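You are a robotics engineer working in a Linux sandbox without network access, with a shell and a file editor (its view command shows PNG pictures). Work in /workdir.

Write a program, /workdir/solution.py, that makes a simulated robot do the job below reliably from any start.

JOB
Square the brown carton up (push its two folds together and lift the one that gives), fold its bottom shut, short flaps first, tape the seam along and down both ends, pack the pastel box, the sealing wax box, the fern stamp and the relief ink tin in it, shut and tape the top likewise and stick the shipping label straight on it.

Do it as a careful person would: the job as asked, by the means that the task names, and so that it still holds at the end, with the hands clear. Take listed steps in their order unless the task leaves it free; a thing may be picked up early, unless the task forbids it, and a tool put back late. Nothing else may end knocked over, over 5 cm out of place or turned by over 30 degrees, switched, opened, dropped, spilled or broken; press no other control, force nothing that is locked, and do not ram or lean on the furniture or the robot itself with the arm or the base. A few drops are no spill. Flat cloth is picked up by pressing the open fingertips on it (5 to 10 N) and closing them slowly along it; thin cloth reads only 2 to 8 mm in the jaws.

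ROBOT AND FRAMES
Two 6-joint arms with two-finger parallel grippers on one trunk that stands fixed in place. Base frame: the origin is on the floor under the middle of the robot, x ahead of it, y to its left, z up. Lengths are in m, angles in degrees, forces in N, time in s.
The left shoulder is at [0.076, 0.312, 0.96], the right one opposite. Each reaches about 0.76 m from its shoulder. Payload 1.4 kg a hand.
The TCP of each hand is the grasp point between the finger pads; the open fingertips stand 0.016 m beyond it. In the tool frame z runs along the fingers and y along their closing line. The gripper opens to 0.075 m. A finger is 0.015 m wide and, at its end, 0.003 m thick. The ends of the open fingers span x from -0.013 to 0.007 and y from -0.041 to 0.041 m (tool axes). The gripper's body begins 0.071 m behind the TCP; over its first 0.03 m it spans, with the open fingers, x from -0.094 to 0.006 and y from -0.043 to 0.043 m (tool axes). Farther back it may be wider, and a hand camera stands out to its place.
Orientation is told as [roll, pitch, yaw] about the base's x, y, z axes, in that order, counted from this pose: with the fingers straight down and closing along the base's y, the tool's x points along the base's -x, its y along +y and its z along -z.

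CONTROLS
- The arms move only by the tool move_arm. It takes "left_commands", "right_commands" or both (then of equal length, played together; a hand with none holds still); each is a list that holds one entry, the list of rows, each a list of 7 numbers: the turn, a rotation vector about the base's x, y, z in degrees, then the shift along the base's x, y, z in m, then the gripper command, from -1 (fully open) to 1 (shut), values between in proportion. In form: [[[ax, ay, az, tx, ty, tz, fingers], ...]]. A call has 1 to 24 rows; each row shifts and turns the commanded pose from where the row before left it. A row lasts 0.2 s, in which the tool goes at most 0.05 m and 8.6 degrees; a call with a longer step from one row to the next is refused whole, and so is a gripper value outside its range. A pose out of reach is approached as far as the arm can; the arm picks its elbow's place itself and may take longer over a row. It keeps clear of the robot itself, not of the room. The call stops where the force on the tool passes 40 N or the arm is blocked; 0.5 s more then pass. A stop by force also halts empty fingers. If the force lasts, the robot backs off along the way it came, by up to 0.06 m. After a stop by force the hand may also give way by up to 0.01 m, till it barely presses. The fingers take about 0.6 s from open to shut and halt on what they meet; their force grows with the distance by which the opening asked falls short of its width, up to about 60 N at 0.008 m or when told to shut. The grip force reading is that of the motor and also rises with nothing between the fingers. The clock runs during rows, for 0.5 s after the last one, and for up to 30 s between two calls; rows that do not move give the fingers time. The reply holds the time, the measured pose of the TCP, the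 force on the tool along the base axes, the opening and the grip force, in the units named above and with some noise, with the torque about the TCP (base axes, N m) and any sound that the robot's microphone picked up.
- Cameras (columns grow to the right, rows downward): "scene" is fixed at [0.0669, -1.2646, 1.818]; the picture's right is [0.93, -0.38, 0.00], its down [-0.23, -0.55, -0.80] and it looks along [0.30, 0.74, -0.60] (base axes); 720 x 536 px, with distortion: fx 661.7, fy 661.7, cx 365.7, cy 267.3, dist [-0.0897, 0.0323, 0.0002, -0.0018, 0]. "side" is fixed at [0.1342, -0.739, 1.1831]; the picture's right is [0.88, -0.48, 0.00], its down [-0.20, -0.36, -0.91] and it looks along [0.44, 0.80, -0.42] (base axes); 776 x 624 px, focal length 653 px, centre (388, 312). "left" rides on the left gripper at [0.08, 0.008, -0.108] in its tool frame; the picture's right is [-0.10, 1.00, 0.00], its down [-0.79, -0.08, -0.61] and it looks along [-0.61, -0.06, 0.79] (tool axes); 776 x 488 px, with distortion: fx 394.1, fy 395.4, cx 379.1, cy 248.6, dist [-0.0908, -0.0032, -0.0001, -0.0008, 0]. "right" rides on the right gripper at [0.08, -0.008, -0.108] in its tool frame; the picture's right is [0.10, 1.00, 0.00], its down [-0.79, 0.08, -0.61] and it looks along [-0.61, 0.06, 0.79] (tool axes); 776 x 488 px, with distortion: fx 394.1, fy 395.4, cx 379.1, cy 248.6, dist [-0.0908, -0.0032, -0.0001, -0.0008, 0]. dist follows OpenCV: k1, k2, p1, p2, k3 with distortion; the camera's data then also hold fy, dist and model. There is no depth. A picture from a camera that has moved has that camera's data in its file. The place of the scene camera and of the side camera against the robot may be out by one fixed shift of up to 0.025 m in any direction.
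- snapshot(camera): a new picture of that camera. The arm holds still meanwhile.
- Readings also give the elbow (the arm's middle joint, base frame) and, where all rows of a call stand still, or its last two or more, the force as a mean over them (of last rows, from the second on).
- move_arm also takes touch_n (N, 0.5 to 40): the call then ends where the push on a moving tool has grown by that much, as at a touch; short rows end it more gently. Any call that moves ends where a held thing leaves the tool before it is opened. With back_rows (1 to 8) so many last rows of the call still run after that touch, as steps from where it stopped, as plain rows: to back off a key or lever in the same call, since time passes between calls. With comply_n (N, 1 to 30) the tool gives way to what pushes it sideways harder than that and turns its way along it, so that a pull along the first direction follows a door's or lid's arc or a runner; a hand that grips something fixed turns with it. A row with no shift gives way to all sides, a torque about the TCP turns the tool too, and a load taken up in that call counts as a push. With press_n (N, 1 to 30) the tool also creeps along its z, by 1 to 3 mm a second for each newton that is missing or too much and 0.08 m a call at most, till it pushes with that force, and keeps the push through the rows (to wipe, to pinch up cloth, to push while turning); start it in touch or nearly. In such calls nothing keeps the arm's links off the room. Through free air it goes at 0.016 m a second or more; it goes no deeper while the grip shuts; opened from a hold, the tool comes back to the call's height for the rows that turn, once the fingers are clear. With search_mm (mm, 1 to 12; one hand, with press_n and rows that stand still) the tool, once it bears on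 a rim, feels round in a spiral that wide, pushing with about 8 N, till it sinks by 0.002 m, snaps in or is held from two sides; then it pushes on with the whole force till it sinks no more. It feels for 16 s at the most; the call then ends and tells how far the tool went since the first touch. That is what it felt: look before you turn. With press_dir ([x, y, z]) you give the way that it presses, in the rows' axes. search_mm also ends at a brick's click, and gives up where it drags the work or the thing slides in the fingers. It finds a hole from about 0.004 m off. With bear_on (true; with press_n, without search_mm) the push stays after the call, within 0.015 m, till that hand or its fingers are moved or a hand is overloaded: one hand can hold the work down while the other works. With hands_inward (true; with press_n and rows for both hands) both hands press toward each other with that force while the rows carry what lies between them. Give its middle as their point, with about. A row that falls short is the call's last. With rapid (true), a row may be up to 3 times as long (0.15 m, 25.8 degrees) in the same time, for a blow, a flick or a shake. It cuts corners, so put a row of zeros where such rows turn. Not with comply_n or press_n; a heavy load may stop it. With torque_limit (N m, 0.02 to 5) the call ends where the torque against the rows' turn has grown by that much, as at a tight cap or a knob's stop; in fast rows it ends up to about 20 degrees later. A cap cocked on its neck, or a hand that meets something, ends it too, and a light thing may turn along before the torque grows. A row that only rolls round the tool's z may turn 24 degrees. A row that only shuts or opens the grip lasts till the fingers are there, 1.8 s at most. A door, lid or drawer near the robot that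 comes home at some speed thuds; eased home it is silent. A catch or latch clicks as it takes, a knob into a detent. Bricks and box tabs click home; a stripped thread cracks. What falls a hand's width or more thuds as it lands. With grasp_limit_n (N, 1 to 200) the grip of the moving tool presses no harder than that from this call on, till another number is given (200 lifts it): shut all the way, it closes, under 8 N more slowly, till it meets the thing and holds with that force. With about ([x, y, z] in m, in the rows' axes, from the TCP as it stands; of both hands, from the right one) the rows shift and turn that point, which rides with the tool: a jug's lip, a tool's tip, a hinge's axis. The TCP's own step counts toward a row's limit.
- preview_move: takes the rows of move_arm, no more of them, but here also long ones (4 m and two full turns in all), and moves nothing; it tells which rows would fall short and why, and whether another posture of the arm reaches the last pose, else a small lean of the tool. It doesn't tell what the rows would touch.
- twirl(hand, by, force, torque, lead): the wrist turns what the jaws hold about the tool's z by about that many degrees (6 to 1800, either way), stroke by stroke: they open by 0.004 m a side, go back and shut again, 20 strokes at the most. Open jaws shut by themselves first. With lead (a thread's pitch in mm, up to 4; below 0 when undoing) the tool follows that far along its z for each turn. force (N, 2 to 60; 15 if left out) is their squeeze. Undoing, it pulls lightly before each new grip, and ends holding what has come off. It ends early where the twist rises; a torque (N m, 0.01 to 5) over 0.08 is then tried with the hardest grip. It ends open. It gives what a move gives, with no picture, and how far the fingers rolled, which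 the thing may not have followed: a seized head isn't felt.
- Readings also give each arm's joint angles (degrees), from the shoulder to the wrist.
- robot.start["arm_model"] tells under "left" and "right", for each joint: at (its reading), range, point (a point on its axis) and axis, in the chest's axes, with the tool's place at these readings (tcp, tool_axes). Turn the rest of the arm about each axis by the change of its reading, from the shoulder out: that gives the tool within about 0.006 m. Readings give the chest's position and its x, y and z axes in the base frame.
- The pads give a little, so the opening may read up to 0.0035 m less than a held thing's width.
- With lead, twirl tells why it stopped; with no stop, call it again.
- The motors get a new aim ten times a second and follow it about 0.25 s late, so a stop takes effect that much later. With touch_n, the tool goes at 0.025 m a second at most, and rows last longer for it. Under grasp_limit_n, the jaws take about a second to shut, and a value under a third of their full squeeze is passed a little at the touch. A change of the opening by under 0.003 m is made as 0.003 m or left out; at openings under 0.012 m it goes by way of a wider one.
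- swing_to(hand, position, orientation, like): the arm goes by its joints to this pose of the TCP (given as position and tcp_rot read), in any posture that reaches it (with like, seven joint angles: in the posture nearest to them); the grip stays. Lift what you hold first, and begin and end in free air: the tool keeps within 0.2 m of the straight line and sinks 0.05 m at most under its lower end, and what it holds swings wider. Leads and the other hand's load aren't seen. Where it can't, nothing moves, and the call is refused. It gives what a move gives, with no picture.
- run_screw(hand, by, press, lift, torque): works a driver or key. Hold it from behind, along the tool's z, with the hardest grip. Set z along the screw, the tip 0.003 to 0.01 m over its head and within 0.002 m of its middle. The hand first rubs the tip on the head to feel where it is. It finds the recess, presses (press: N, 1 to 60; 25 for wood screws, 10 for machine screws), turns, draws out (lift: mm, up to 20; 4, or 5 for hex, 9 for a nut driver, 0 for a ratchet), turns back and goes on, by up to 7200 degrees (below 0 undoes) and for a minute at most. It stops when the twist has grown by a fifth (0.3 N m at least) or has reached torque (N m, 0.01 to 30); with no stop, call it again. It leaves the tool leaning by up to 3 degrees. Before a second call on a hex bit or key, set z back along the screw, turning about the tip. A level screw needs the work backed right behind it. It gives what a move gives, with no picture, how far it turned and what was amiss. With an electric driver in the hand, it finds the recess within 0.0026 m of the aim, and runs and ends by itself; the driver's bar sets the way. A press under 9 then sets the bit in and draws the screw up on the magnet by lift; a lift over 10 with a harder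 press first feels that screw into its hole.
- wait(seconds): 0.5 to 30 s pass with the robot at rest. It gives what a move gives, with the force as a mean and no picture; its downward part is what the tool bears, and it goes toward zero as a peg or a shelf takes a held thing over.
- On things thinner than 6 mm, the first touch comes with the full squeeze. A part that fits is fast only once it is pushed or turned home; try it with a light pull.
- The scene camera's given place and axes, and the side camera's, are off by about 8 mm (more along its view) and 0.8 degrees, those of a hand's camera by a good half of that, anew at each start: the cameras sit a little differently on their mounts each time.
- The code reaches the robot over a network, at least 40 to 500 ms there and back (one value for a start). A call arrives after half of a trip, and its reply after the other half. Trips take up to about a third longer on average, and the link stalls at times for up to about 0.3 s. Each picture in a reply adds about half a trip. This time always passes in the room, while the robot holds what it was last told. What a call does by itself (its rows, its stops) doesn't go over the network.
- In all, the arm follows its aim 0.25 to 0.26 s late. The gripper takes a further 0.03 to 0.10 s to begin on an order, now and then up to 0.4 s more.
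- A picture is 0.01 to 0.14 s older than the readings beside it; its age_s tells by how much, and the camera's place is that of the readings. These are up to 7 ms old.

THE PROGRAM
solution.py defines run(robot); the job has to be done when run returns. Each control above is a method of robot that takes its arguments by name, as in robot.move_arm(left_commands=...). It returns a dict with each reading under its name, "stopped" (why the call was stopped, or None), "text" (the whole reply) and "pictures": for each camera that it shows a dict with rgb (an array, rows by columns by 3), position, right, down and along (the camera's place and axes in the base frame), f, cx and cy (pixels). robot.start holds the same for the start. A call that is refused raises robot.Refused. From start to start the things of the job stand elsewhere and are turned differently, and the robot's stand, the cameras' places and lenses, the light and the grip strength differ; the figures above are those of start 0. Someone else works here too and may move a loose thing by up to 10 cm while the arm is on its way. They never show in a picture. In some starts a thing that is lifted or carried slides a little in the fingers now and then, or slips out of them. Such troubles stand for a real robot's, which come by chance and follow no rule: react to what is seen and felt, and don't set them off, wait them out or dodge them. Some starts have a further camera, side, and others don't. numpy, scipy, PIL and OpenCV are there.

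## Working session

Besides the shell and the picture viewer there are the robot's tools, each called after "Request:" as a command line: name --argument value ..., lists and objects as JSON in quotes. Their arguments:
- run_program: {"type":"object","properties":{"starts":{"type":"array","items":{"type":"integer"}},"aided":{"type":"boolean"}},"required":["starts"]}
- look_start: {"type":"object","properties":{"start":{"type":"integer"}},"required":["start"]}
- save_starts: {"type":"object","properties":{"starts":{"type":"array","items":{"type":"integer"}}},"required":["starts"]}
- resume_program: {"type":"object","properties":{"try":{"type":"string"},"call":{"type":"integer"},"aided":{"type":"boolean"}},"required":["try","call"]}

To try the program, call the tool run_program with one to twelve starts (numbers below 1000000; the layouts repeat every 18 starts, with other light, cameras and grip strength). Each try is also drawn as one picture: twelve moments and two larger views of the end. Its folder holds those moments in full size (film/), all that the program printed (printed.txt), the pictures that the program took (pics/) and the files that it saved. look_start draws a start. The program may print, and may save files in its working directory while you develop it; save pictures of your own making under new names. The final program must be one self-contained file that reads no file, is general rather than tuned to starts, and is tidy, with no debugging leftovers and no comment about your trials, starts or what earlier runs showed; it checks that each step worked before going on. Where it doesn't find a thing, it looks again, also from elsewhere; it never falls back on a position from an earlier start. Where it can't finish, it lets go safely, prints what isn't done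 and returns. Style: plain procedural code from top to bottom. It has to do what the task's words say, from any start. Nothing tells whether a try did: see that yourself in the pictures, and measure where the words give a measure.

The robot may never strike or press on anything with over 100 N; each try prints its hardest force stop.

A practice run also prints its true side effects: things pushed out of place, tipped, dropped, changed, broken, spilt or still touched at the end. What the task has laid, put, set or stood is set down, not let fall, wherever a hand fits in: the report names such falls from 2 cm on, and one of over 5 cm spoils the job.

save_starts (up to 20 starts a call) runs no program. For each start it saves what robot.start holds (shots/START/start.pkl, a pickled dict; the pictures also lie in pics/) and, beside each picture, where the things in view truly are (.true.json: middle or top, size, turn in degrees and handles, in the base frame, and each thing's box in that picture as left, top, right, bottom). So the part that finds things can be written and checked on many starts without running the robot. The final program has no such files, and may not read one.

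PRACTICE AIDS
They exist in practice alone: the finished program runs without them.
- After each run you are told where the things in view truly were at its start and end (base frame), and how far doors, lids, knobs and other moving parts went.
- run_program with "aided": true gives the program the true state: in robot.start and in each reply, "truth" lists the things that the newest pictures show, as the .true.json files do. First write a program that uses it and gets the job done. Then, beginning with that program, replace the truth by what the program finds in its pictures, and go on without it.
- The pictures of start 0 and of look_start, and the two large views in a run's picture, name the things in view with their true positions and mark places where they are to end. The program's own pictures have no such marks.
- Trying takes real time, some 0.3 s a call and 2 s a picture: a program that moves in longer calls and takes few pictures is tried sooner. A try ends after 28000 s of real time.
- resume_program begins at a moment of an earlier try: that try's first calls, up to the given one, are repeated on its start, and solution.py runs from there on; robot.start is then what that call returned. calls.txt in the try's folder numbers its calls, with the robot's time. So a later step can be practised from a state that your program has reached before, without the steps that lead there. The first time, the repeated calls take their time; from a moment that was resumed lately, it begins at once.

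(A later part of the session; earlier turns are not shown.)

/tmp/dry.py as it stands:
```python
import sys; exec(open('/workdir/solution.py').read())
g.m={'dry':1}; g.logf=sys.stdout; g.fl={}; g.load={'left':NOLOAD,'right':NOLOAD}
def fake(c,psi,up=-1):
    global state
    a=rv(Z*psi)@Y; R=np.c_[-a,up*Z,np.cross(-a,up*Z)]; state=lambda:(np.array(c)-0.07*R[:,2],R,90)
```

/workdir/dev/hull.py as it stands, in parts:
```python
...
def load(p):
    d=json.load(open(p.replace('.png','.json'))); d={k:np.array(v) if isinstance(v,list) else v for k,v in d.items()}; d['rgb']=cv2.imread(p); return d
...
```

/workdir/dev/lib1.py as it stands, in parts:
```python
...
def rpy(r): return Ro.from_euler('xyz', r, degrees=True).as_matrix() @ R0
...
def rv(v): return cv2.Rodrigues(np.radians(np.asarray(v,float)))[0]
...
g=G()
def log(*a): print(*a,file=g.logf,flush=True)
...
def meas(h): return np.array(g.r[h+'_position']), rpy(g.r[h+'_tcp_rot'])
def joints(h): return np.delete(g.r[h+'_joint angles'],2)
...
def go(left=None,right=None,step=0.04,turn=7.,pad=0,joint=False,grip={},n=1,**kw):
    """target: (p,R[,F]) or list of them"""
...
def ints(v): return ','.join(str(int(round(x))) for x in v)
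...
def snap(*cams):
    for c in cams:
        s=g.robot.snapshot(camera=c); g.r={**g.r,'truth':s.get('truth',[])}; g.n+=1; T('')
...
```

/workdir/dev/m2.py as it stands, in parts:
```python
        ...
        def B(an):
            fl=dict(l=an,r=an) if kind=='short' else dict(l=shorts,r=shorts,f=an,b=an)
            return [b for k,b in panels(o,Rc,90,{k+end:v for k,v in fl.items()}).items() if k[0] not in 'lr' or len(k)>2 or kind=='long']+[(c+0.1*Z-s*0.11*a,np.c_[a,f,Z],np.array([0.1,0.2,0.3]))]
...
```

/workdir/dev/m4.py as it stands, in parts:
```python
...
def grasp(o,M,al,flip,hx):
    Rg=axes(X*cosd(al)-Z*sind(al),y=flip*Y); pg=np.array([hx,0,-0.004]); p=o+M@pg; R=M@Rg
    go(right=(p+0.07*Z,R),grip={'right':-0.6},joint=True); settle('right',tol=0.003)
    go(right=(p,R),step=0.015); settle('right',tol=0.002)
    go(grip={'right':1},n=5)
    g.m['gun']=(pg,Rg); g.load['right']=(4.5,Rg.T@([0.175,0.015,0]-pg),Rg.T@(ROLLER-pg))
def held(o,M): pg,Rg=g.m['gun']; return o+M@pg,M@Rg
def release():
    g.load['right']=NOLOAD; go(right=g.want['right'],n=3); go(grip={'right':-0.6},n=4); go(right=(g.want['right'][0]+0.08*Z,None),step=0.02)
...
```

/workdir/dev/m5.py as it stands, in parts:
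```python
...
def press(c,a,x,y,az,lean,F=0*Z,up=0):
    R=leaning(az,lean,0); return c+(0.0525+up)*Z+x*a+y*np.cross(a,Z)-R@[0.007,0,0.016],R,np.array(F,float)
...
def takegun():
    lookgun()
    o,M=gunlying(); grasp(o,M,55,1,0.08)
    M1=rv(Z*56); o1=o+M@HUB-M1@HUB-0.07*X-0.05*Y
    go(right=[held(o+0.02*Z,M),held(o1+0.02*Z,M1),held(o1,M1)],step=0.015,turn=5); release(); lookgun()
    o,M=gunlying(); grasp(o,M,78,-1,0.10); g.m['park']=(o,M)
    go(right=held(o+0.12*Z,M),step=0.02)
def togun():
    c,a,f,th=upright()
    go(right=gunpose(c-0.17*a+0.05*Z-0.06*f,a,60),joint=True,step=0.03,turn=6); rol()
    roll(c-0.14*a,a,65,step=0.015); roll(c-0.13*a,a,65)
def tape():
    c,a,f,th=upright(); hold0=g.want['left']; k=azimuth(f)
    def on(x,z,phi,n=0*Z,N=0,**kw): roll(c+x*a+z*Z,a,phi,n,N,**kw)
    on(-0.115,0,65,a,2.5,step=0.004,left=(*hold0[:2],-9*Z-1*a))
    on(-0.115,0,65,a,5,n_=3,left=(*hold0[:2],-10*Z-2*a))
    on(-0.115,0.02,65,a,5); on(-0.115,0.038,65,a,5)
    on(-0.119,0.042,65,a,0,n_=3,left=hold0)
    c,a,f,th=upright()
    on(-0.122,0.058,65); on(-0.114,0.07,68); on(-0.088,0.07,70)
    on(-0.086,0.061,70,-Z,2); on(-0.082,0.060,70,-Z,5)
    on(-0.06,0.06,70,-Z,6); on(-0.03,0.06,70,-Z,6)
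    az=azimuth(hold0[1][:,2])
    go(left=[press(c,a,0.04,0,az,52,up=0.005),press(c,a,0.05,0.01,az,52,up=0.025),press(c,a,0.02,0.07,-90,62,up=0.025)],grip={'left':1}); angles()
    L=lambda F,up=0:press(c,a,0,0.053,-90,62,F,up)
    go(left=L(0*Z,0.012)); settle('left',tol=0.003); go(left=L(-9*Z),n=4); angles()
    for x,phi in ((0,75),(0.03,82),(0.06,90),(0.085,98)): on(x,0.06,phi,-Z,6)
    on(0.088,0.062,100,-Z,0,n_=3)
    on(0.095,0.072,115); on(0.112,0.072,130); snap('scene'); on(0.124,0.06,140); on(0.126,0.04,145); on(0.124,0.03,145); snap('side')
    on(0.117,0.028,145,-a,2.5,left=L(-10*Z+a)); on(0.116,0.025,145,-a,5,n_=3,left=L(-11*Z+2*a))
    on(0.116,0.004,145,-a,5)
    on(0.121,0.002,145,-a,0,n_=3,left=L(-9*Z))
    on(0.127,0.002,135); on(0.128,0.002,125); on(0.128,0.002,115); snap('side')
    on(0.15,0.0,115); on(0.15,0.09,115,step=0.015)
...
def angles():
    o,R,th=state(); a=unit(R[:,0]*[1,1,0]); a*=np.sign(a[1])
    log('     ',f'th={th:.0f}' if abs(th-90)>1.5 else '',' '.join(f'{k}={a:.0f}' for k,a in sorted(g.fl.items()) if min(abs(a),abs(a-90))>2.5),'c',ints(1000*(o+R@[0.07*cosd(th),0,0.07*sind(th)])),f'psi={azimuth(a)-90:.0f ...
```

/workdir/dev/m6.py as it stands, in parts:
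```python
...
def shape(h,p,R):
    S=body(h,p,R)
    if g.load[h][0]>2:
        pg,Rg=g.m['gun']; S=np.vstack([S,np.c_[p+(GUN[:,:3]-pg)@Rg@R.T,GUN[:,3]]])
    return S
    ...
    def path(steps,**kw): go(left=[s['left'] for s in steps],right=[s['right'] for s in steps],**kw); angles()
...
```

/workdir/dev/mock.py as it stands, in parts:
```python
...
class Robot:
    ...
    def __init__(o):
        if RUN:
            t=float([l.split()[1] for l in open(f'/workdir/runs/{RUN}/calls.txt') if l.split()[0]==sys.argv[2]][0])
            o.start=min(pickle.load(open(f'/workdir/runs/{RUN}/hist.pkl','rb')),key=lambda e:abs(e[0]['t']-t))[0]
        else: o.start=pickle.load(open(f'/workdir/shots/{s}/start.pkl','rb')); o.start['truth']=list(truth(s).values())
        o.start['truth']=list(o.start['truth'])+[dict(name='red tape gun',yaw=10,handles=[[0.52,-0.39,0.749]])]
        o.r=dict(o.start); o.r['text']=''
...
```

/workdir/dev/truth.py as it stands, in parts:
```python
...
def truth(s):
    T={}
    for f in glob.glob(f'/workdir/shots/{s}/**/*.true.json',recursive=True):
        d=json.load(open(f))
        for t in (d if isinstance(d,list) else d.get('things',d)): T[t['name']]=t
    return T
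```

Request:
resume_program --try "048_start0" --call 62 --aided true

```text
start 0: the program ran to its end; ended at 213 s after 34 calls; force stops 0; side effects: order carton back bottom is still touched; order carton front bottom is still touched; picture: runs/051_start0/film.png
truly, at the start (base frame, m): brown carton middle [0.54, -0.063, 0.722], turned -111.0 degrees; pastel box middle [0.405, 0.252, 0.731], turned -26.0 degrees; brown carton inside top [0.498, -0.047, 0.793], turned -111.0 degrees; sealing wax box middle [0.414, 0.148, 0.73], turned -4.0 degrees; fern stamp middle [0.572, 0.229, 0.732], turned -149.0 degrees; relief ink tin middle [0.535, 0.124, 0.737], turned 62.0 degrees; shipping label middle [0.703, 0.185, 0.795], turned -78.0 degrees; brown carton back bottom flap middle [0.409, -0.163, 0.731], turned to 0.0 degrees (shut 90.0, open 0.0); brown carton front bottom flap middle [0.459, -0.032, 0.722], turned to 0.0 degrees (shut 90.0, open 0.0); brown carton right bottom flap middle [0.4, -0.197, 0.724], turned to -0.0 degrees (shut 90.0, open 0.0); brown carton left bottom flap middle [0.476, -0.001, 0.728], turned to 0.0 degrees (shut 90.0, open 0.0); brown carton back wall middle [0.489, -0.194, 0.731], turned to 178.0 degrees (shut 90.0, open 0.0); brown carton right wall middle [0.477, -0.227, 0.724], turned to 2.0 degrees (shut 90.0, open 0.0); brown carton left wall middle [0.553, -0.031, 0.728], turned to 2.0 degrees (shut 90.0, open 0.0); brown carton back top flap middle [0.57, -0.225, 0.731], turned to 0.0 degrees (shut 90.0, open 0.0); brown carton right top flap middle [0.554, -0.256, 0.724], turned to -0.0 degrees (shut 90.0, open 0.0)
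truly, at the end (base frame, m): brown carton middle [0.441, -0.156, 0.841], turned -52.0 degrees; pastel box middle [0.405, 0.252, 0.731], turned -26.0 degrees; brown carton inside top [0.498, -0.112, 0.886], turned -52.0 degrees; sealing wax box middle [0.414, 0.148, 0.73], turned -4.0 degrees; shipping label middle [0.703, 0.185, 0.795], turned -78.0 degrees; brown carton left bottom flap middle [0.454, -0.057, 0.888], turned to 90.0 degrees (shut 90.0, open 0.0); brown carton back bottom flap middle [0.527, -0.091, 0.892], turned to 89.9 degrees (shut 90.0, open 0.0); brown carton front bottom flap middle [0.469, -0.134, 0.892], turned to 90.3 degrees (shut 90.0, open 0.0); brown carton left wall middle [0.432, -0.028, 0.841], turned to 89.3 degrees (shut 90.0, open 0.0); brown carton back wall middle [0.555, -0.068, 0.841], turned to 90.7 degrees (shut 90.0, open 0.0); brown carton right bottom flap middle [0.542, -0.168, 0.888], turned to 90.0 degrees (shut 90.0, open 0.0); brown carton left top flap middle [0.432, -0.028, 0.759], turned to 0.0 degrees (shut 90.0, open 0.0); brown carton right wall middle [0.564, -0.196, 0.841], turned to 89.3 degrees (shut 90.0, open 0.0); brown carton back top flap middle [0.555, -0.069, 0.755], turned to 0.9 degrees (shut 90.0, open 0.0); brown carton front top flap middle [0.441, -0.156, 0.755], turned to -0.2 degrees (shut 90.0, open 0.0); brown carton right top flap middle [0.564, -0.196, 0.759], turned to -0.0 degrees (shut 90.0, open 0.0)
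truly, parts that move: brown carton back bottom flap turns from 90 (shut) to 0 (open) degrees: 0 at the start, -5.9 to 90 on the way, 89.9 at the end; brown carton front bottom flap turns from 90 (shut) to 0 (open) degrees: 0 at the start, -6.4 to 90.3 on the way, 90.3 at the end; brown carton right bottom flap turns from 90 (shut) to 0 (open) degrees: -0 at the start, -0 to 144.4 on the way, 90 at the end; brown carton left bottom flap turns from 90 (shut) to 0 (open) degrees: 0 at the start, 0 to 146.1 on the way, 90 at the end; brown carton back wall turns from 90 (shut) to 0 (open) degrees: 178 at the start, 88.2 to 178 on the way, 90.7 at the end; brown carton right wall turns from 90 (shut) to 0 (open) degrees: 2 at the start, 2 to 91.8 on the way, 89.3 at the end; brown carton left wall turns from 90 (shut) to 0 (open) degrees: 2 at the start, 2 to 91.8 on the way, 89.3 at the end; brown carton back top flap turns from 90 (shut) to 0 (open) degrees: 0 at the start, -0.9 to 9.6 on the way, 0.9 at the end
```

```bash
cd /workdir; dev/r
```

```text
/workdir/runs/051_start0
resumed /workdir/runs/048_start0/hist.pkl 140.6 140.6 travel right 7 (0, 0)
t144.3 R e-1,1,1/1 F0,0,1(45.0, (-1, 0, 50)) travel left 4 (0, 0)
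t147.0 L e-2,1,-2/0 F0,0,0
t148.8 L e0,0,-1/0 F0,0,0
t151.0 L e0,0,-1/0 F0,0,0 th=87 c 468,-102,842 psi=1 
t154.8 L e-2,-1,0/0 F0,0,0 th=87 lb=87 c 458,-128,843 psi=43 
t156.3 L e-1,-3,5/1 F1,0,-1
t158.3 L e-1,-4,4/1 F0,0,-1
t159.7 L e-2,-1,-1/0 F0,0,0 th=87 lb=87 c 460,-132,841 psi=43 travel left 4 (0, 0) travel right 4 (0, 0)
t163.4 L e0,0,1/1 F-1,1,1 R e-1,-1,1/0 F2,1,-2
t165.4 L e0,0,1/0 F1,-1,-1 R e0,0,-3/1 F1,0,0 th=87 lb=87 c 460,-132,841 psi=43 
t167.0 L e-4,-5,-1/1 F-2,-1,0 R e0,2,-2/0 F1,1,1 th=87 bb=3 fb=5 lb=87 c 460,-133,842 psi=43 est 12,6 2,2
t168.4 L e6,5,-1/2 F-3,-1,0 R e-6,-3,-10/2 F3,2,-1 th=87 bb=7 fb=9 lb=87 rb=87 c 461,-132,842 psi=43 est 15,13 3,4
t170.1 L e7,6,0/2 F-4,-2,0 R e-10,-5,-13/3 F5,4,-2 th=87 bb=9 fb=13 lb=87 rb=87 c 463,-131,841 psi=42 est 15,19 4,7
t171.5 L e8,6,-1/2 F-5,-3,-1 R e-11,-4,-18/4 F6,5,-3 th=88 bb=12 bt=3 fb=18 rb=87 c 465,-128,841 psi=42 est 16,30 6,8
t172.9 L e8,6,-1/2 F-6,-4,-2 R e-12,-5,-18/5 F7,6,-4 th=88 bb=12 bt=4 fb=22 rb=87 c 465,-128,841 psi=42 est 17,35 7,9
t174.3 L e6,5,-1/2 F-7,-5,-3 R e-12,-3,-19/4 F7,6,-5 th=88 bb=15 bt=3 fb=26 rb=87 c 465,-128,841 psi=42 est 20,38 9,10
t175.9 L e1,1,-2/1 F-7,-5,-4 R e-12,-3,-20/4 F6,5,-5 th=88 bb=25 bt=3 fb=31 c 464,-129,841 psi=42 est 30,44 9,9
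t177.5 L e4,3,-2/2 F-6,-4,-4 R e-14,-5,-20/5 F8,6,-8 th=88 bb=39 bt=4 fb=38 c 466,-127,841 psi=42 est 37,55 8,11
t178.9 L e4,4,-3/2 F-5,-3,-4 R e-14,-6,-18/5 F8,6,-10 th=88 bb=51 bt=5 fb=47 c 467,-126,841 psi=42 est 46,67 7,11
t180.3 L e-4,-2,-3/1 F-3,-1,-4 R e-14,-4,-19/5 F5,4,-10 bb=75 bt=6 fb=74 ft=-3 c 469,-126,841 psi=42 est 67,90 5,10
t181.9 L e-12,-4,5/3 F4,-4,-9 R e-3,0,-4/1 F1,1,-9 th=92 bb=84 bt=10 fb=80 ft=-3 c 475,-126,841 psi=42 est 81,94 9,9
t183.3 L e-12,-4,9/4 F6,-5,-14 R e-3,-1,-5/1 F0,0,-9 th=92 bb=84 bt=10 fb=81 ft=-4 c 475,-126,841 psi=42 est 83,95 11,9
t185.0 L e-12,-3,10/3 F5,-5,-13 R e-2,-2,-4/1 F1,1,-8 th=92 bb=84 bt=10 fb=81 ft=-4 c 475,-126,841 psi=42 th=92 bb=85 bt=10 fb=81 ft=-4 c 475,-126,841 psi=42 
t199.6 L e-1,0,0/0 F0,0,1 R e-1,-1,0/0 F0,0,0 bb=49 fb=47 lb=87 c 499,-112,841 psi=38 travel left 4 (0, 0)
t202.1 L e0,0,-3/1 F0,0,0
t203.3 L e0,1,2/0 F0,0,0
t205.3 L e-1,0,4/0 F1,-1,-3 bb=52 fb=60 rb=87 c 498,-112,841 psi=38 
t206.9 L e-1,0,2/0 F0,0,-6 bb=66 fb=71 c 498,-112,841 psi=38 
t208.6 L e0,1,1/1 F0,0,-8 bb=81 fb=83 c 498,-112,841 psi=38 
t210.2 L e2,-1,6/1 F1,-1,-11 c 498,-112,841 psi=38 
t211.8 L e2,-2,5/1 F0,0,-11 c 498,-112,841 psi=38 
```

```bash
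cd /workdir; python3 - <<'E'
s=open('dev/m5.py').read()
s=s.replace("M1=rv(Z*56);","M1=rv(Z*62);").replace("grasp(o,M,78,-1,0.10)","grasp(o,M,85,-1,0.10)")
s=s.replace("""    go(left=[press(c,a,0.04,0,az,52,up=0.005),press(c,a,0.05,0.01,az,52,up=0.025),press(c,a,0.02,0.07,-90,62,up=0.025)],grip={'left':1}); angles()
    L=lambda F,up=0:press(c,a,0,0.053,-90,62,F,up)""","""    go(left=[press(c,a,0.04,0,az,48,up=0.005),press(c,a,0.05,0.01,az,52,up=0.03)]); angles()
    go(left=press(c,a,0.04,0.06,k-136,68,up=0.03),grip={'left':1}); angles()
    L=lambda F,up=0:press(c,a,0.03,0.053,k-136,68,F,up)""")
open('dev/m5.py','w').write(s)
E
cat > dev/e32.py <<'E'
def main():
    takegun(); togun(); tape(); snap('scene')
E
tail -2 runs/051_start0/calls.txt; N=$(grep " 211.8 s move" runs/051_start0/calls.txt | cut -d' ' -f1); echo $N; dev/b e32 051_start0 $N
```

```text
95 211.8 s move_arm
96 212.2 s snapshot
95
   WARN ('right', array([-29.,  73.,  37.,  70.,  51., -92.]))
FAIL reach
 calls 72
```

```bash
cd /workdir; tail -12 /tmp/mock_start0/log.txt | cut -c1-200; grep -n "gun {" /tmp/mock_start0/log.txt | cut -c1-200; grep -h "^gun" runs/036_start0/log.txt runs/037_start0/log.txt | cut -c1-250
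```

```text
   TEXT ['']
t211.8 R 448,-433,851 e-2,-3,-9/2 F0,0,0 w9.7
['brown carton', 'pastel box', 'brown carton inside', 'sealing wax box', 'shipping label', 'brown carton left bottom flap', 'brown carton back bottom flap', 'brown carton front bottom flap', 'brown ca
gun {'name': 'red tape gun', 'yaw': 10, 'handles': [[0.52, -0.39, 0.749]]}
   TEXT ['']
t211.8 R 542,-385,815 e2,2,0/1 F-1,0,1 w9.7
   TEXT ['']
t211.8 R 536,-383,731 e-3,3,-14/1 F-2,0,4 w9.7
   TEXT ['']
t211.8 R 536,-383,731 e-3,3,-14/1 F-2,0,4 w9.7
   WARN ('right', array([-29.,  73.,  37.,  70.,  51., -92.]))
FAIL reach
5:gun {'name': 'red tape gun', 'yaw': 10, 'handles': [[0.52, -0.39, 0.749]]}
gun {'name': 'red tape gun', 'centre': [0.587, -0.409, 0.749], 'size': [0.307, 0.125, 0.058], 'yaw': 7.0, 'tilt': 0, 'foot_top_z': [0.72, 0.778], 'handles': [[0.496, -0.437, 0.749]]}
gun {'name': 'red tape gun', 'centre': [0.538, -0.427, 0.749], 'size': [0.307, 0.125, 0.058], 'yaw': 54.0, 'tilt': 0, 'foot_top_z': [0.72, 0.778], 'handles': [[0.497, -0.513, 0.749]]}
```

```bash
cd /workdir; sed -i 's/o,M=gunlying(); grasp(o,M,55,1,0.08)\r\?$/o,M=gunlying(); grasp(o,M,65,1,0.09)/; s/-0.07\*X-0.05\*Y/-0.10*X-0.01*Y/' dev/m5.py; sed -i 's/yaw=10,handles=\[\[0.52,-0.39,0.749\]\]/yaw=7,handles=[[0.496,-0.437,0.749]]/' dev/mock.py; dev/b e32 051_start0 95;  tail -3 /tmp/mock_start0/log.txt | cut -c1-200
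```

```text
   WARN ('right', array([-18.,  45.,  84.,  48.,  87., 155.]))
FAIL reach
 calls 78
gun {'name': 'red tape gun', 'yaw': 7, 'handles': [[0.496, -0.437, 0.749]]}
   WARN ('right', array([-18.,  45.,  84.,  48.,  87., 155.]))
FAIL reach
```

Request:
resume_program --try "051_start0" --call 95 --aided true

```text
start 0: the program crashed; ended at 217 s after 2 calls; force stops 0; side effects: order carton back bottom is still touched; order carton front bottom is still touched; picture: runs/052_start0/film.png
truly, at the start (base frame, m): brown carton middle [0.54, -0.063, 0.722], turned -111.0 degrees; pastel box middle [0.405, 0.252, 0.731], turned -26.0 degrees; brown carton inside top [0.498, -0.047, 0.793], turned -111.0 degrees; sealing wax box middle [0.414, 0.148, 0.73], turned -4.0 degrees; fern stamp middle [0.572, 0.229, 0.732], turned -149.0 degrees; relief ink tin middle [0.535, 0.124, 0.737], turned 62.0 degrees; shipping label middle [0.703, 0.185, 0.795], turned -78.0 degrees; brown carton back bottom flap middle [0.409, -0.163, 0.731], turned to 0.0 degrees (shut 90.0, open 0.0); brown carton front bottom flap middle [0.459, -0.032, 0.722], turned to 0.0 degrees (shut 90.0, open 0.0); brown carton right bottom flap middle [0.4, -0.197, 0.724], turned to -0.0 degrees (shut 90.0, open 0.0); brown carton left bottom flap middle [0.476, -0.001, 0.728], turned to 0.0 degrees (shut 90.0, open 0.0); brown carton back wall middle [0.489, -0.194, 0.731], turned to 178.0 degrees (shut 90.0, open 0.0); brown carton right wall middle [0.477, -0.227, 0.724], turned to 2.0 degrees (shut 90.0, open 0.0); brown carton left wall middle [0.553, -0.031, 0.728], turned to 2.0 degrees (shut 90.0, open 0.0); brown carton back top flap middle [0.57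, -0.225, 0.731], turned to 0.0 degrees (shut 90.0, open 0.0); brown carton right top flap middle [0.554, -0.256, 0.724], turned to -0.0 degrees (shut 90.0, open 0.0)
truly, at the end (base frame, m): brown carton middle [0.441, -0.156, 0.841], turned -52.0 degrees; pastel box middle [0.405, 0.252, 0.731], turned -26.0 degrees; brown carton inside top [0.498, -0.112, 0.886], turned -52.0 degrees; sealing wax box middle [0.414, 0.148, 0.73], turned -4.0 degrees; relief ink tin middle [0.535, 0.124, 0.737], turned 62.0 degrees; shipping label middle [0.703, 0.185, 0.795], turned -78.0 degrees; brown carton left bottom flap middle [0.454, -0.057, 0.888], turned to 90.0 degrees (shut 90.0, open 0.0); brown carton back bottom flap middle [0.527, -0.091, 0.892], turned to 89.9 degrees (shut 90.0, open 0.0); brown carton front bottom flap middle [0.469, -0.134, 0.892], turned to 90.3 degrees (shut 90.0, open 0.0); brown carton left wall middle [0.432, -0.028, 0.841], turned to 89.3 degrees (shut 90.0, open 0.0); brown carton back wall middle [0.555, -0.068, 0.841], turned to 90.7 degrees (shut 90.0, open 0.0); brown carton right bottom flap middle [0.542, -0.168, 0.888], turned to 90.0 degrees (shut 90.0, open 0.0); brown carton left top flap middle [0.432, -0.028, 0.759], turned to 0.0 degrees (shut 90.0, open 0.0); brown carton right wall middle [0.564, -0.196, 0.841], turned to 89.3 degrees (shut 90.0, open 0.0); brown carton back top flap middle [0.555, -0.069, 0.755], turned to 0.9 degrees (shut 90.0, open 0.0); brown carton front top flap middle [0.441, -0.156, 0.755], turned to -0.2 degrees (shut 90.0, open 0.0)
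truly, parts that move: brown carton back bottom flap turns from 90 (shut) to 0 (open) degrees: 0 at the start, -1.4 to 90 on the way, 89.9 at the end; brown carton front bottom flap turns from 90 (shut) to 0 (open) degrees: 0 at the start, -0.2 to 90.3 on the way, 90.3 at the end; brown carton right bottom flap turns from 90 (shut) to 0 (open) degrees: -0 at the start, -0 to 97.6 on the way, 90 at the end; brown carton left bottom flap turns from 90 (shut) to 0 (open) degrees: 0 at the start, 0 to 96.2 on the way, 90 at the end; brown carton back wall turns from 90 (shut) to 0 (open) degrees: 178 at the start, 88.2 to 178 on the way, 90.7 at the end; brown carton right wall turns from 90 (shut) to 0 (open) degrees: 2 at the start, 2 to 91.8 on the way, 89.3 at the end; brown carton left wall turns from 90 (shut) to 0 (open) degrees: 2 at the start, 2 to 91.8 on the way, 89.3 at the end; brown carton back top flap turns from 90 (shut) to 0 (open) degrees: 0 at the start, 0 to 9.6 on the way, 0.9 at the end
Traceback (most recent call last):
  File "solution.py", line 205, in run
    try: main()
         ~~~~^^
  File "solution.py", line 635, in main
    takegun(); togun(); tape(); snap('scene')
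    ~~~~~~~^^
  File "solution.py", line 434, in takegun
    o,M=gunlying(); grasp(o,M,65,1,0.09)
        ~~~~~~~~^^
  File "solution.py", line 364, in gunlying
    c=T('red tape gun'); gx=rv(Z*c['yaw'])@X; H=np.array(c['handles'][0]); log('gun',c)
                                 ~^^^^^^^
TypeError: 'NoneType' object is not subscriptable
```

```bash
cd /workdir; dev/r | cut -c1-230
```

```text
/workdir/runs/052_start0
resumed /workdir/runs/051_start0/hist.pkl 211.8 211.8
t215.8 R e-3,0,-2/1 F0,0,2['brown carton', 'pastel box', 'brown carton inside', 'sealing wax box', 'relief ink tin', 'shipping label', 'brown carton left bottom flap', 'b
```

```bash
cd /workdir; cat dev/truth.py; cat >> dev/m7.py <<'E'
def gunlying():
    c=[t for t in g.r.get('truth',[]) if t['name']=='red tape gun']
    if not c and 'park' in g.m: return g.m['park']
    if not c:
        sys.path.insert(0,'/workdir/dev'); from truth import truth; c=[truth(g.no%18)['red tape gun']]
    c=c[0]; gx=rv(Z*c['yaw'])@X; H=np.array(c['handles'][0]); log('gun',c['yaw'],H)
    return H-0.06*gx,np.c_[gx,np.cross(Z,gx),Z]
def takegun():
    go(right=([0.42,-0.43,0.88],rpy([0,-10,0])),grip={'right':-0.6},joint=True)
    o,M=gunlying(); grasp(o,M,65,1,0.09)
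    M1=rv(Z*62); o1=o+M@HUB-M1@HUB-0.10*X-0.01*Y
    go(right=[held(o+0.02*Z,M),held(o1+0.02*Z,M1),held(o1,M1)],step=0.015,turn=5); release(); g.m['park']=(o1,M1)
    o,M=gunlying(); grasp(o,M,85,-1,0.10); g.m['park']=(o,M)
    go(right=held(o+0.12*Z,M),step=0.02)
E
sed -i '/red tape gun/d' dev/mock.py; dev/b e32 051_start0 95
```

```text
import json,glob
def truth(s):
    T={}
    for f in glob.glob(f'/workdir/shots/{s}/**/*.true.json',recursive=True):
        d=json.load(open(f))
        for t in (d if isinstance(d,list) else d.get('things',d)): T[t['name']]=t
    return TTraceback (most recent call last):
  File "/workdir/dev/mock.py", line 25, in <module>
    S.run(Robot())
    ~~~~~^^^^^^^^^
  File "/workdir/solution.py", line 205, in run
    try: main()
         ~~~~^^
  File "/workdir/solution.py", line 649, in main
    takegun(); togun(); tape(); snap('scene')
    ~~~~~~~^^
  File "/workdir/solution.py", line 643, in takegun
    o,M=gunlying(); grasp(o,M,65,1,0.09)
        ~~~~~~~~^^
  File "/workdir/solution.py", line 638, in gunlying
    sys.path.insert(0,'/workdir/dev'); from truth import truth; c=[truth(g.no%18)['red tape gun']]
                                                                   ~~~~~~~~~~~~~~^^^^^^^^^^^^^^^^
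KeyError: 'red tape gun'
```

```bash
cd /workdir; python3 - <<'E'
import sys; sys.path.insert(0,'dev'); from truth import truth
for s in range(18):
    t=truth(s); c=t.get('red tape gun'); print(s, c and (c['yaw'],c['handles']), len(t))
E
grep -h "^gun" runs/036_start0/log.txt | head -1; ls shots/0 shots/0/pics
```

```text
0 None 16
1 None 16
2 None 16
3 None 16
4 None 16
5 None 16
6 None 16
7 None 16
8 None 16
9 None 16
10 None 16
11 None 16
12 None 16
13 None 16
14 None 16
15 None 16
16 None 16
17 None 16
shots/0:
pics
start.pkl

shots/0/pics:
000_left.json
000_left.png
000_left.true.json
000_right.json
000_right.png
000_right.true.json
000_scene.json
000_scene.png
000_scene.true.json
000_side.json
000_side.png
000_side.true.json
```

```bash
cd /workdir; python3 - <<'E'
s=open('dev/m7.py').read()
s=s.replace("sys.path.insert(0,'/workdir/dev'); from truth import truth; c=[truth(g.no%18)['red tape gun']]","c=[dict(yaw=7,handles=[[0.496,-0.437,0.749]])]")
open('dev/m7.py','w').write(s)
E
dev/b e32 051_start0 95
```

```text
 calls 121
```

Request:
resume_program --try "051_start0" --call 95 --aided true

```text
start 0: the program ran to its end; ended at 340 s after 60 calls; force stops 0; side effects: order carton back bottom is still touched; order gun is still touched; picture: runs/053_start0/film.png
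truly, at the start (base frame, m): brown carton middle [0.54, -0.063, 0.722], turned -111.0 degrees; pastel box middle [0.405, 0.252, 0.731], turned -26.0 degrees; brown carton inside top [0.498, -0.047, 0.793], turned -111.0 degrees; sealing wax box middle [0.414, 0.148, 0.73], turned -4.0 degrees; fern stamp middle [0.572, 0.229, 0.732], turned -149.0 degrees; relief ink tin middle [0.535, 0.124, 0.737], turned 62.0 degrees; shipping label middle [0.703, 0.185, 0.795], turned -78.0 degrees; brown carton back bottom flap middle [0.409, -0.163, 0.731], turned to 0.0 degrees (shut 90.0, open 0.0); brown carton front bottom flap middle [0.459, -0.032, 0.722], turned to 0.0 degrees (shut 90.0, open 0.0); brown carton right bottom flap middle [0.4, -0.197, 0.724], turned to -0.0 degrees (shut 90.0, open 0.0); brown carton left bottom flap middle [0.476, -0.001, 0.728], turned to 0.0 degrees (shut 90.0, open 0.0); brown carton back wall middle [0.489, -0.194, 0.731], turned to 178.0 degrees (shut 90.0, open 0.0); brown carton right wall middle [0.477, -0.227, 0.724], turned to 2.0 degrees (shut 90.0, open 0.0); brown carton left wall middle [0.553, -0.031, 0.728], turned to 2.0 degrees (shut 90.0, open 0.0); brown carton back top flap middle [0.57, -0.225, 0.731], turned to 0.0 degrees (shut 90.0, open 0.0); brown carton right top flap middle [0.554, -0.256, 0.724], turned to -0.0 degrees (shut 90.0, open 0.0)
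truly, at the end (base frame, m): brown carton middle [0.429, -0.142, 0.841], turned -52.0 degrees; pastel box middle [0.405, 0.252, 0.731], turned -26.0 degrees; brown carton inside top [0.485, -0.097, 0.886], turned -52.0 degrees; sealing wax box middle [0.414, 0.148, 0.73], turned -4.0 degrees; fern stamp middle [0.572, 0.229, 0.732], turned -149.0 degrees; shipping label middle [0.703, 0.185, 0.795], turned -78.0 degrees; brown carton back bottom flap middle [0.516, -0.078, 0.892], turned to 89.9 degrees (shut 90.0, open 0.0); brown carton left bottom flap middle [0.441, -0.044, 0.888], turned to 89.7 degrees (shut 90.0, open 0.0); brown carton back wall middle [0.544, -0.056, 0.841], turned to 91.7 degrees (shut 90.0, open 0.0); red tape gun middle [0.376, 0.027, 1.087], turned -52.0 degrees; brown carton left wall middle [0.42, -0.015, 0.841], turned to 88.3 degrees (shut 90.0, open 0.0); brown carton front bottom flap middle [0.456, -0.12, 0.892], turned to 90.0 degrees (shut 90.0, open 0.0); brown carton right bottom flap middle [0.531, -0.154, 0.888], turned to 89.7 degrees (shut 90.0, open 0.0); brown carton left top flap middle [0.42, -0.015, 0.759], turned to 0.0 degrees (shut 90.0, open 0.0); brown carton right wall middle [0.552, -0.183, 0.841], turned to 88.3 degrees (shut 90.0, open 0.0); brown carton front top flap middle [0.429, -0.142, 0.755], turned to 0.1 degrees (shut 90.0, open 0.0)
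truly, parts that move: brown carton back bottom flap turns from 90 (shut) to 0 (open) degrees: 0 at the start, 0 to 90.1 on the way, 89.9 at the end; brown carton front bottom flap turns from 90 (shut) to 0 (open) degrees: 0 at the start, 0 to 90.4 on the way, 90 at the end; brown carton right bottom flap turns from 90 (shut) to 0 (open) degrees: -0 at the start, -0 to 90 on the way, 89.7 at the end; brown carton left bottom flap turns from 90 (shut) to 0 (open) degrees: 0 at the start, 0 to 90 on the way, 89.7 at the end; brown carton back wall turns from 90 (shut) to 0 (open) degrees: 178 at the start, 90.7 to 178 on the way, 91.7 at the end; brown carton right wall turns from 90 (shut) to 0 (open) degrees: 2 at the start, 2 to 89.3 on the way, 88.3 at the end; brown carton left wall turns from 90 (shut) to 0 (open) degrees: 2 at the start, 2 to 89.3 on the way, 88.3 at the end; brown carton back top flap turns from 90 (shut) to 0 (open) degrees: 0 at the start, 0 to 0 on the way, 0 at the end
```

```bash
cd /workdir; dev/r | cut -c1-230
```

```text
/workdir/runs/053_start0
resumed /workdir/runs/051_start0/hist.pkl 211.8 211.8
t215.1 R e-3,-1,-3/0 F0,0,3gun 7.0 [ 0.496 -0.437 0.749]
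t217.0 R e0,1,-1/1 F0,0,0
t219.1 R e-2,2,0/0 F0,0,0
t220.3 R e-3,0,-4/1 F0,0,1
t221.6 R e1,0,-2/0 F0,0,1
t222.8 R e0,0,0/0 F0,0,1
t225.2 R e0,1,1/0 F0,0,0
t229.4 R e0,2,8/1 F1,0,-1
t231.1 R e-1,2,7/1 F1,0,-3
t233.1 R e-1,2,3/1 F0,0,-2
t234.9 R e0,2,-1/1 F0,0,0gun 64.0 [ 0.486 -0.532 0.749]
t242.2 R e-1,0,-4/0 F0,0,1
t243.4 R e-2,1,-2/1 F0,0,1
t245.4 R e-1,0,2/1 F0,0,0
t246.6 R e-1,0,-1/0 F0,0,1
t249.0 R e0,-1,0/0 F0,0,0
t251.4 R e-2,1,-4/1 F0,0,0
t257.4 R e-1,1,-1/0 F0,0,1 roller -168,-61,49 ('-174,-66,43', 63) F 0,0,1 c 498,-112,841 psi=38 
t259.6 R e-2,2,4/0 F0,0,0 roller -137,0,4 ('-144,-3,0', 69) F 0,0,0 c 498,-112,841 psi=38 
t261.0 R e-1,1,-7/1 F1,0,0 roller -127,-3,-7 ('-133,-5,-11', 67) F 0,1,0 c 498,-112,841 psi=38 
t262.9 L e4,-5,7/2 F0,0,-9 R e-1,0,-1/1 F-1,2,-1 roller -114,0,3 ('-122,-5,-1', 67) F 2,1,-1 c 498,-112,841 psi=38 
t264.5 L e5,-6,7/3 F0,0,-9 R e-4,8,-3/3 F-3,3,-1 roller -113,-1,2 ('-121,-2,-1', 66) F 4,0,-1 c 492,-104,841 psi=39 
t266.3 R e-7,10,-10/4 F-3,2,1 roller -114,-4,16 ('-121,-8,12', 64) F 3,-1,1 th=88 c 486,-99,841 psi=38 
t268.1 R e-6,9,-11/5 F-2,2,0 roller -113,-2,36 ('-121,-6,31', 64) F 3,0,0 th=88 c 486,-99,841 psi=38 
t269.8 L e4,-5,5/2 F-2,2,-10 R e-2,3,-1/1 F0,-1,0 roller -133,3,45 ('-136,2,42', 67) F -1,0,0 th=88 c 486,-99,841 psi=38 
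t271.6 R e-1,1,1/0 F0,0,-1 roller -124,4,60 ('-130,-2,56', 68) F 0,0,-1 th=88 c 486,-99,841 psi=38 
t273.7 R e-1,1,-2/1 F0,0,0 roller -114,0,68 ('-120,-4,64', 71) F 0,1,0 th=88 c 486,-99,841 psi=38 
t276.0 R e-1,0,1/0 F0,1,-1 roller -89,1,71 ('-96,-2,69', 73) F 0,1,-1 th=88 c 486,-99,841 psi=38 <rip>
t277.4 R e1,0,6/1 F0,0,-3 roller -91,4,65 ('-97,-1,64', 74) F 0,0,-3 th=88 c 486,-99,841 psi=38 
t278.9 R e2,-2,7/2 F0,1,-6 roller -88,2,64 ('-94,-2,65', 75) F 1,1,-6 th=88 c 486,-99,841 psi=38 <rip>
t280.9 R e3,-5,7/3 F0,1,-7 roller -67,2,64 ('-72,-2,65', 75) F 1,0,-7 th=88 c 486,-99,841 psi=38 <rip>
t283.1 R e2,-4,7/3 F0,1,-6 roller -32,0,63 ('-38,-5,64', 75) F 1,0,-6 th=88 c 486,-99,841 psi=38 
t285.0 L e-2,2,-2/0 F0,0,1 th=88 c 486,-99,841 psi=38 
t287.4 L e-2,2,1/0 F0,0,0 th=88 c 486,-99,841 psi=38 
t288.6 L e0,1,1/0 F0,0,0
t290.6 L e-1,1,0/1 F0,-1,-9 th=88 c 486,-99,841 psi=38 <rip>
t293.3 R e2,-3,4/2 F0,1,-6 roller 2,-1,61 ('-4,-3,64', 80) F 1,0,-6 th=88 c 486,-99,841 psi=38 <rip, rip>
t296.1 R e1,-3,1/1 F0,1,-7 roller 31,-3,60 ('28,-6,65', 86) F 1,1,-7 th=88 c 486,-99,841 psi=38 <rip, rip>
t299.4 R e1,-4,-1/1 F1,1,-7 roller 61,-3,58 ('58,-5,64', 93) F 1,1,-7 th=88 c 486,-99,841 psi=38 <rip>
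t302.3 R e-1,-4,-2/1 F0,1,-6 roller 87,-4,57 ('86,-6,65', 101) F 0,1,-6 th=88 c 486,-99,841 psi=38 
t303.9 R e-1,-2,0/0 F0,0,0 roller 94,1,62 ('89,-2,67', 103) F 0,0,0 th=88 c 486,-99,841 psi=38 
t306.9 R e-1,0,-1/0 F-1,0,1 roller 99,3,71 ('97,-2,78', 117) F 0,-1,1 th=88 c 486,-99,841 psi=38 
t310.2 R e6,-11,6/4 F0,1,0 roller 103,-2,76 ('103,-15,84', 131) F 0,0,0 th=88 c 486,-99,841 psi=38 TEXT ['right hand out of reach, approached as far as the arm can: row 9
t313.8 R e30,-43,42/16 F-5,1,7 roller 102,-3,82 ('106,-31,86', 132) F 4,-3,7 th=88 c 486,-99,841 psi=38 TEXT ['the left forearm leant on something, up to 13 N']
t316.6 R e41,-56,80/27 F-7,0,7 roller 121,13,70 ('134,-31,67', 125) F 4,-6,7 th=88 c 486,-99,841 psi=38 TEXT ['the left forearm leant on something, up to 13 N']
t318.6 R e4,-8,14/5 F-1,0,2 roller 147,-4,2 ('153,-23,5', 141) F 0,-1,2 th=88 c 486,-99,841 psi=38 
t321.5 L e-3,1,0/1 F0,0,-11 R e7,-11,10/1 F-3,-1,4 roller 113,-5,20 ('122,-20,24', 145) F 1,-3,4 th=88 c 486,-99,841 psi=38 
t323.1 L e-7,2,-1/2 F0,0,-12 R e5,-12,8/1 F0,-3,3 roller 112,-5,20 ('120,-17,26', 145) F -2,-2,3 th=88 c 486,-99,841 psi=38 <snap, rip>
t325.0 R e8,-11,11/1 F-1,-3,3 roller 112,2,5 ('121,-15,10', 145) F -2,-3,3 th=88 c 486,-99,841 psi=38 
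t326.6 L e-6,0,0/2 F1,-1,-10 R e4,-8,7/2 F-4,0,4 roller 125,2,-5 ('128,-15,1', 144) F 3,-4,4 th=88 c 486,-99,841 psi=38 
t329.0 R e5,-7,11/3 F-5,-1,4 roller 133,5,3 ('139,-11,8', 134) F 2,-4,4 th=88 c 486,-99,841 psi=38 
t331.5 R e6,-5,12/3 F-5,-2,6 roller 133,3,5 ('137,-10,11', 124) F 2,-5,6 th=88 c 486,-99,841 psi=38 
t333.9 R e6,-6,14/3 F-7,-4,9 roller 131,1,6 ('135,-9,12', 114) F 1,-8,9 th=88 c 486,-99,841 psi=38 
t336.5 R e4,-7,6/2 F-7,-3,9 roller 149,-5,-6 ('151,-16,0', 114) F 2,-7,9 th=88 c 486,-99,841 psi=38 
t338.9 R e4,-6,10/2 F-5,-3,7 roller 151,1,91 ('154,-9,96', 114) F 1,-6,7 th=88 c 486,-99,841 psi=38 
```

```bash
cd /workdir; grep TEXT runs/053_start0/log.txt | grep -v heard | cut -c1-300; ls runs/053_start0/pics; dev/pics "" 0.9 2 4
```

```text
   TEXT ['right hand out of reach, approached as far as the arm can: row 9 (row 9: the arm would meet the other arm; short by 0.006 m and 1.0 degrees)', 'the left forearm leant on something, up to 10 N']
   TEXT ['the left forearm leant on something, up to 13 N']
   TEXT ['the left forearm leant on something, up to 13 N']
182_scene.json
182_scene.png
186_side.json
186_side.png
195_side.json
195_side.png
198_scene.json
198_scene.png
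```

View /workdir/view/b.jpg

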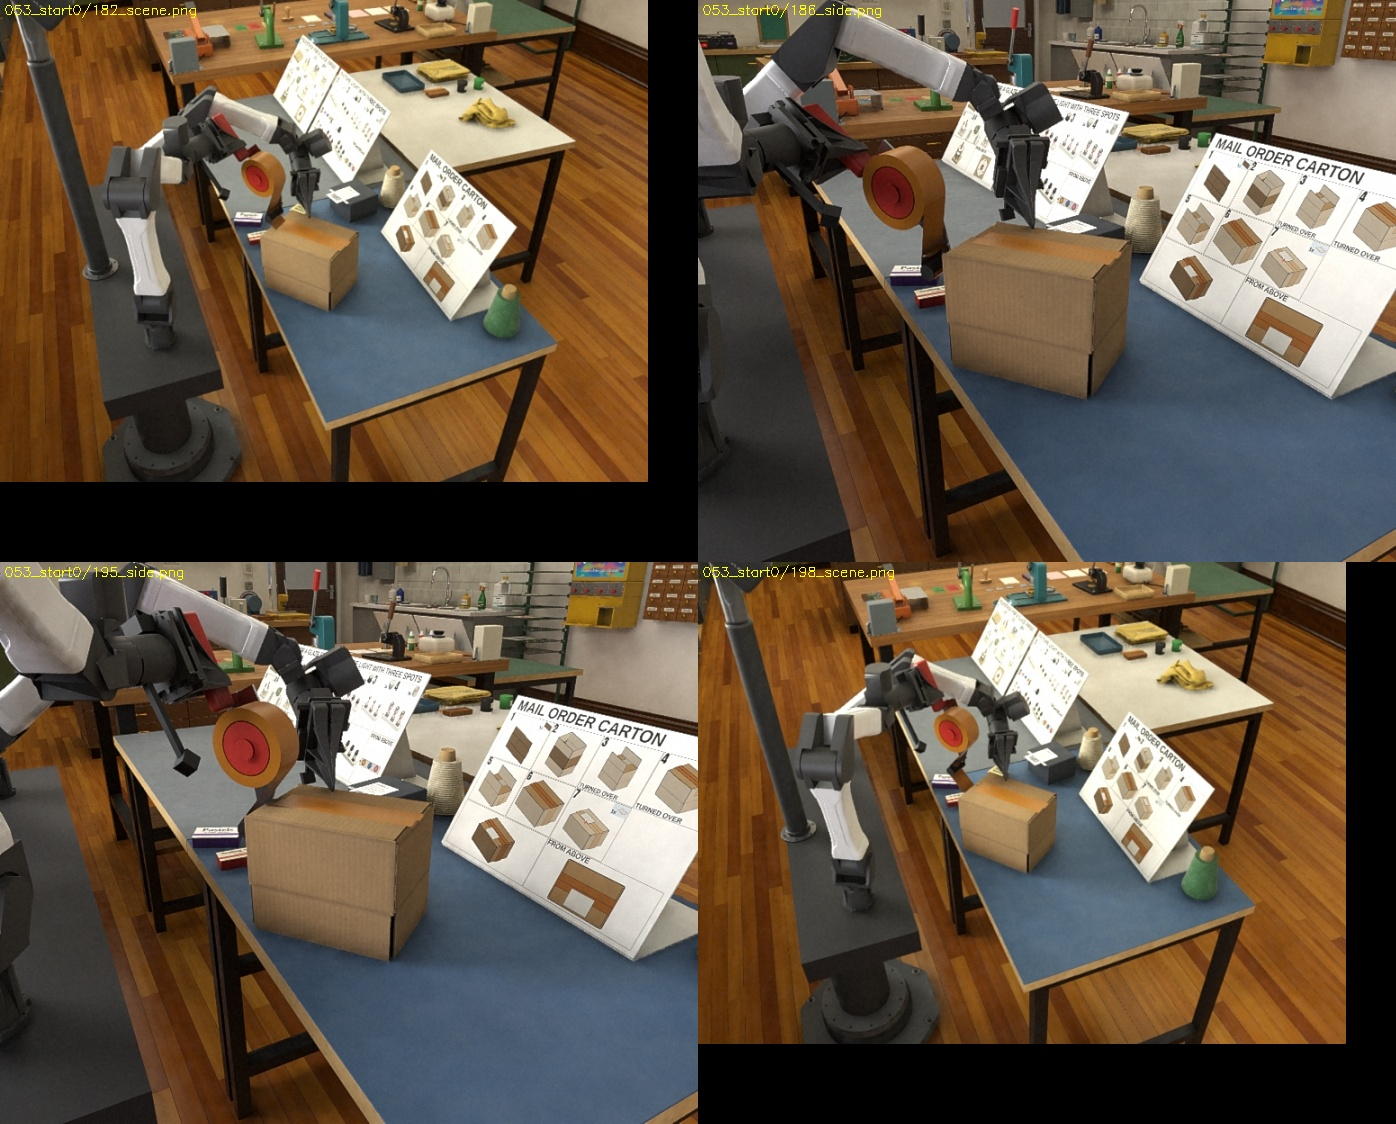

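```bash
cd /workdir; cat > /tmp/t3.py <<'E'
exec(open('/tmp/dry.py').read())
H=pickle.load(open('/workdir/runs/053_start0/hist.pkl','rb'))
for e in H:
    if 303<e[0]['t']<327:
        g.r=e[0]; g.load=e[2]; g.m=e[3]['m']; A=shape('right',*meas('right')); B=shape('left',*meas('left'))
        D=np.linalg.norm(A[:,None,:3]-B[None,:,:3],axis=2)-A[:,None,3]-B[None,:,3]; i,j=np.unravel_index(D.argmin(),D.shape); i2,j2=np.unravel_index(D[:24].argmin(),D[:24].shape)
        print(round(g.r['t'],1),round(D.min()*1000),i,j,'arm only',round(D[:24].min()*1000),i2,j2,ints(joints('right')),ints(joints('left')),ints(1000*meas('right')[0]))
print(ints(1000*B[[0,5,10],:3].ravel()))
E
python3 /tmp/t3.py
```

```text
303.9 25 34 13 arm only 83 11 18 38,-8,125,-22,91,-10 22,50,67,32,26,-55 431,-20,1100
306.9 25 28 18 arm only 70 11 9 51,-6,124,-23,105,-24 22,50,67,32,26,-55 397,24,1102
310.2 33 28 18 arm only 48 11 8 63,1,124,-31,121,-37 22,50,67,32,26,-55 364,61,1089
313.8 30 24 7 arm only 50 11 8 68,7,123,-44,134,-43 22,50,67,32,26,-55 361,65,1091
316.6 26 25 7 arm only 43 14 6 70,15,123,-62,141,-47 22,50,67,32,26,-55 356,75,1084
318.6 24 24 4 arm only 46 14 4 75,22,128,-59,132,-50 22,50,67,32,26,-55 312,119,990
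321.5 19 24 6 arm only 57 14 6 72,18,129,-53,128,-52 22,50,67,31,26,-55 330,100,1001
323.1 19 24 6 arm only 56 14 6 72,18,129,-53,128,-52 22,50,67,33,25,-55 331,100,1001
325.0 30 24 6 arm only 62 14 6 71,21,129,-57,128,-53 22,50,67,33,25,-55 336,104,985
326.6 34 24 6 arm only 60 14 4 72,22,129,-58,128,-51 22,50,67,32,25,-55 328,110,979
78,292,960,265,215,1130,492,122,1071
```

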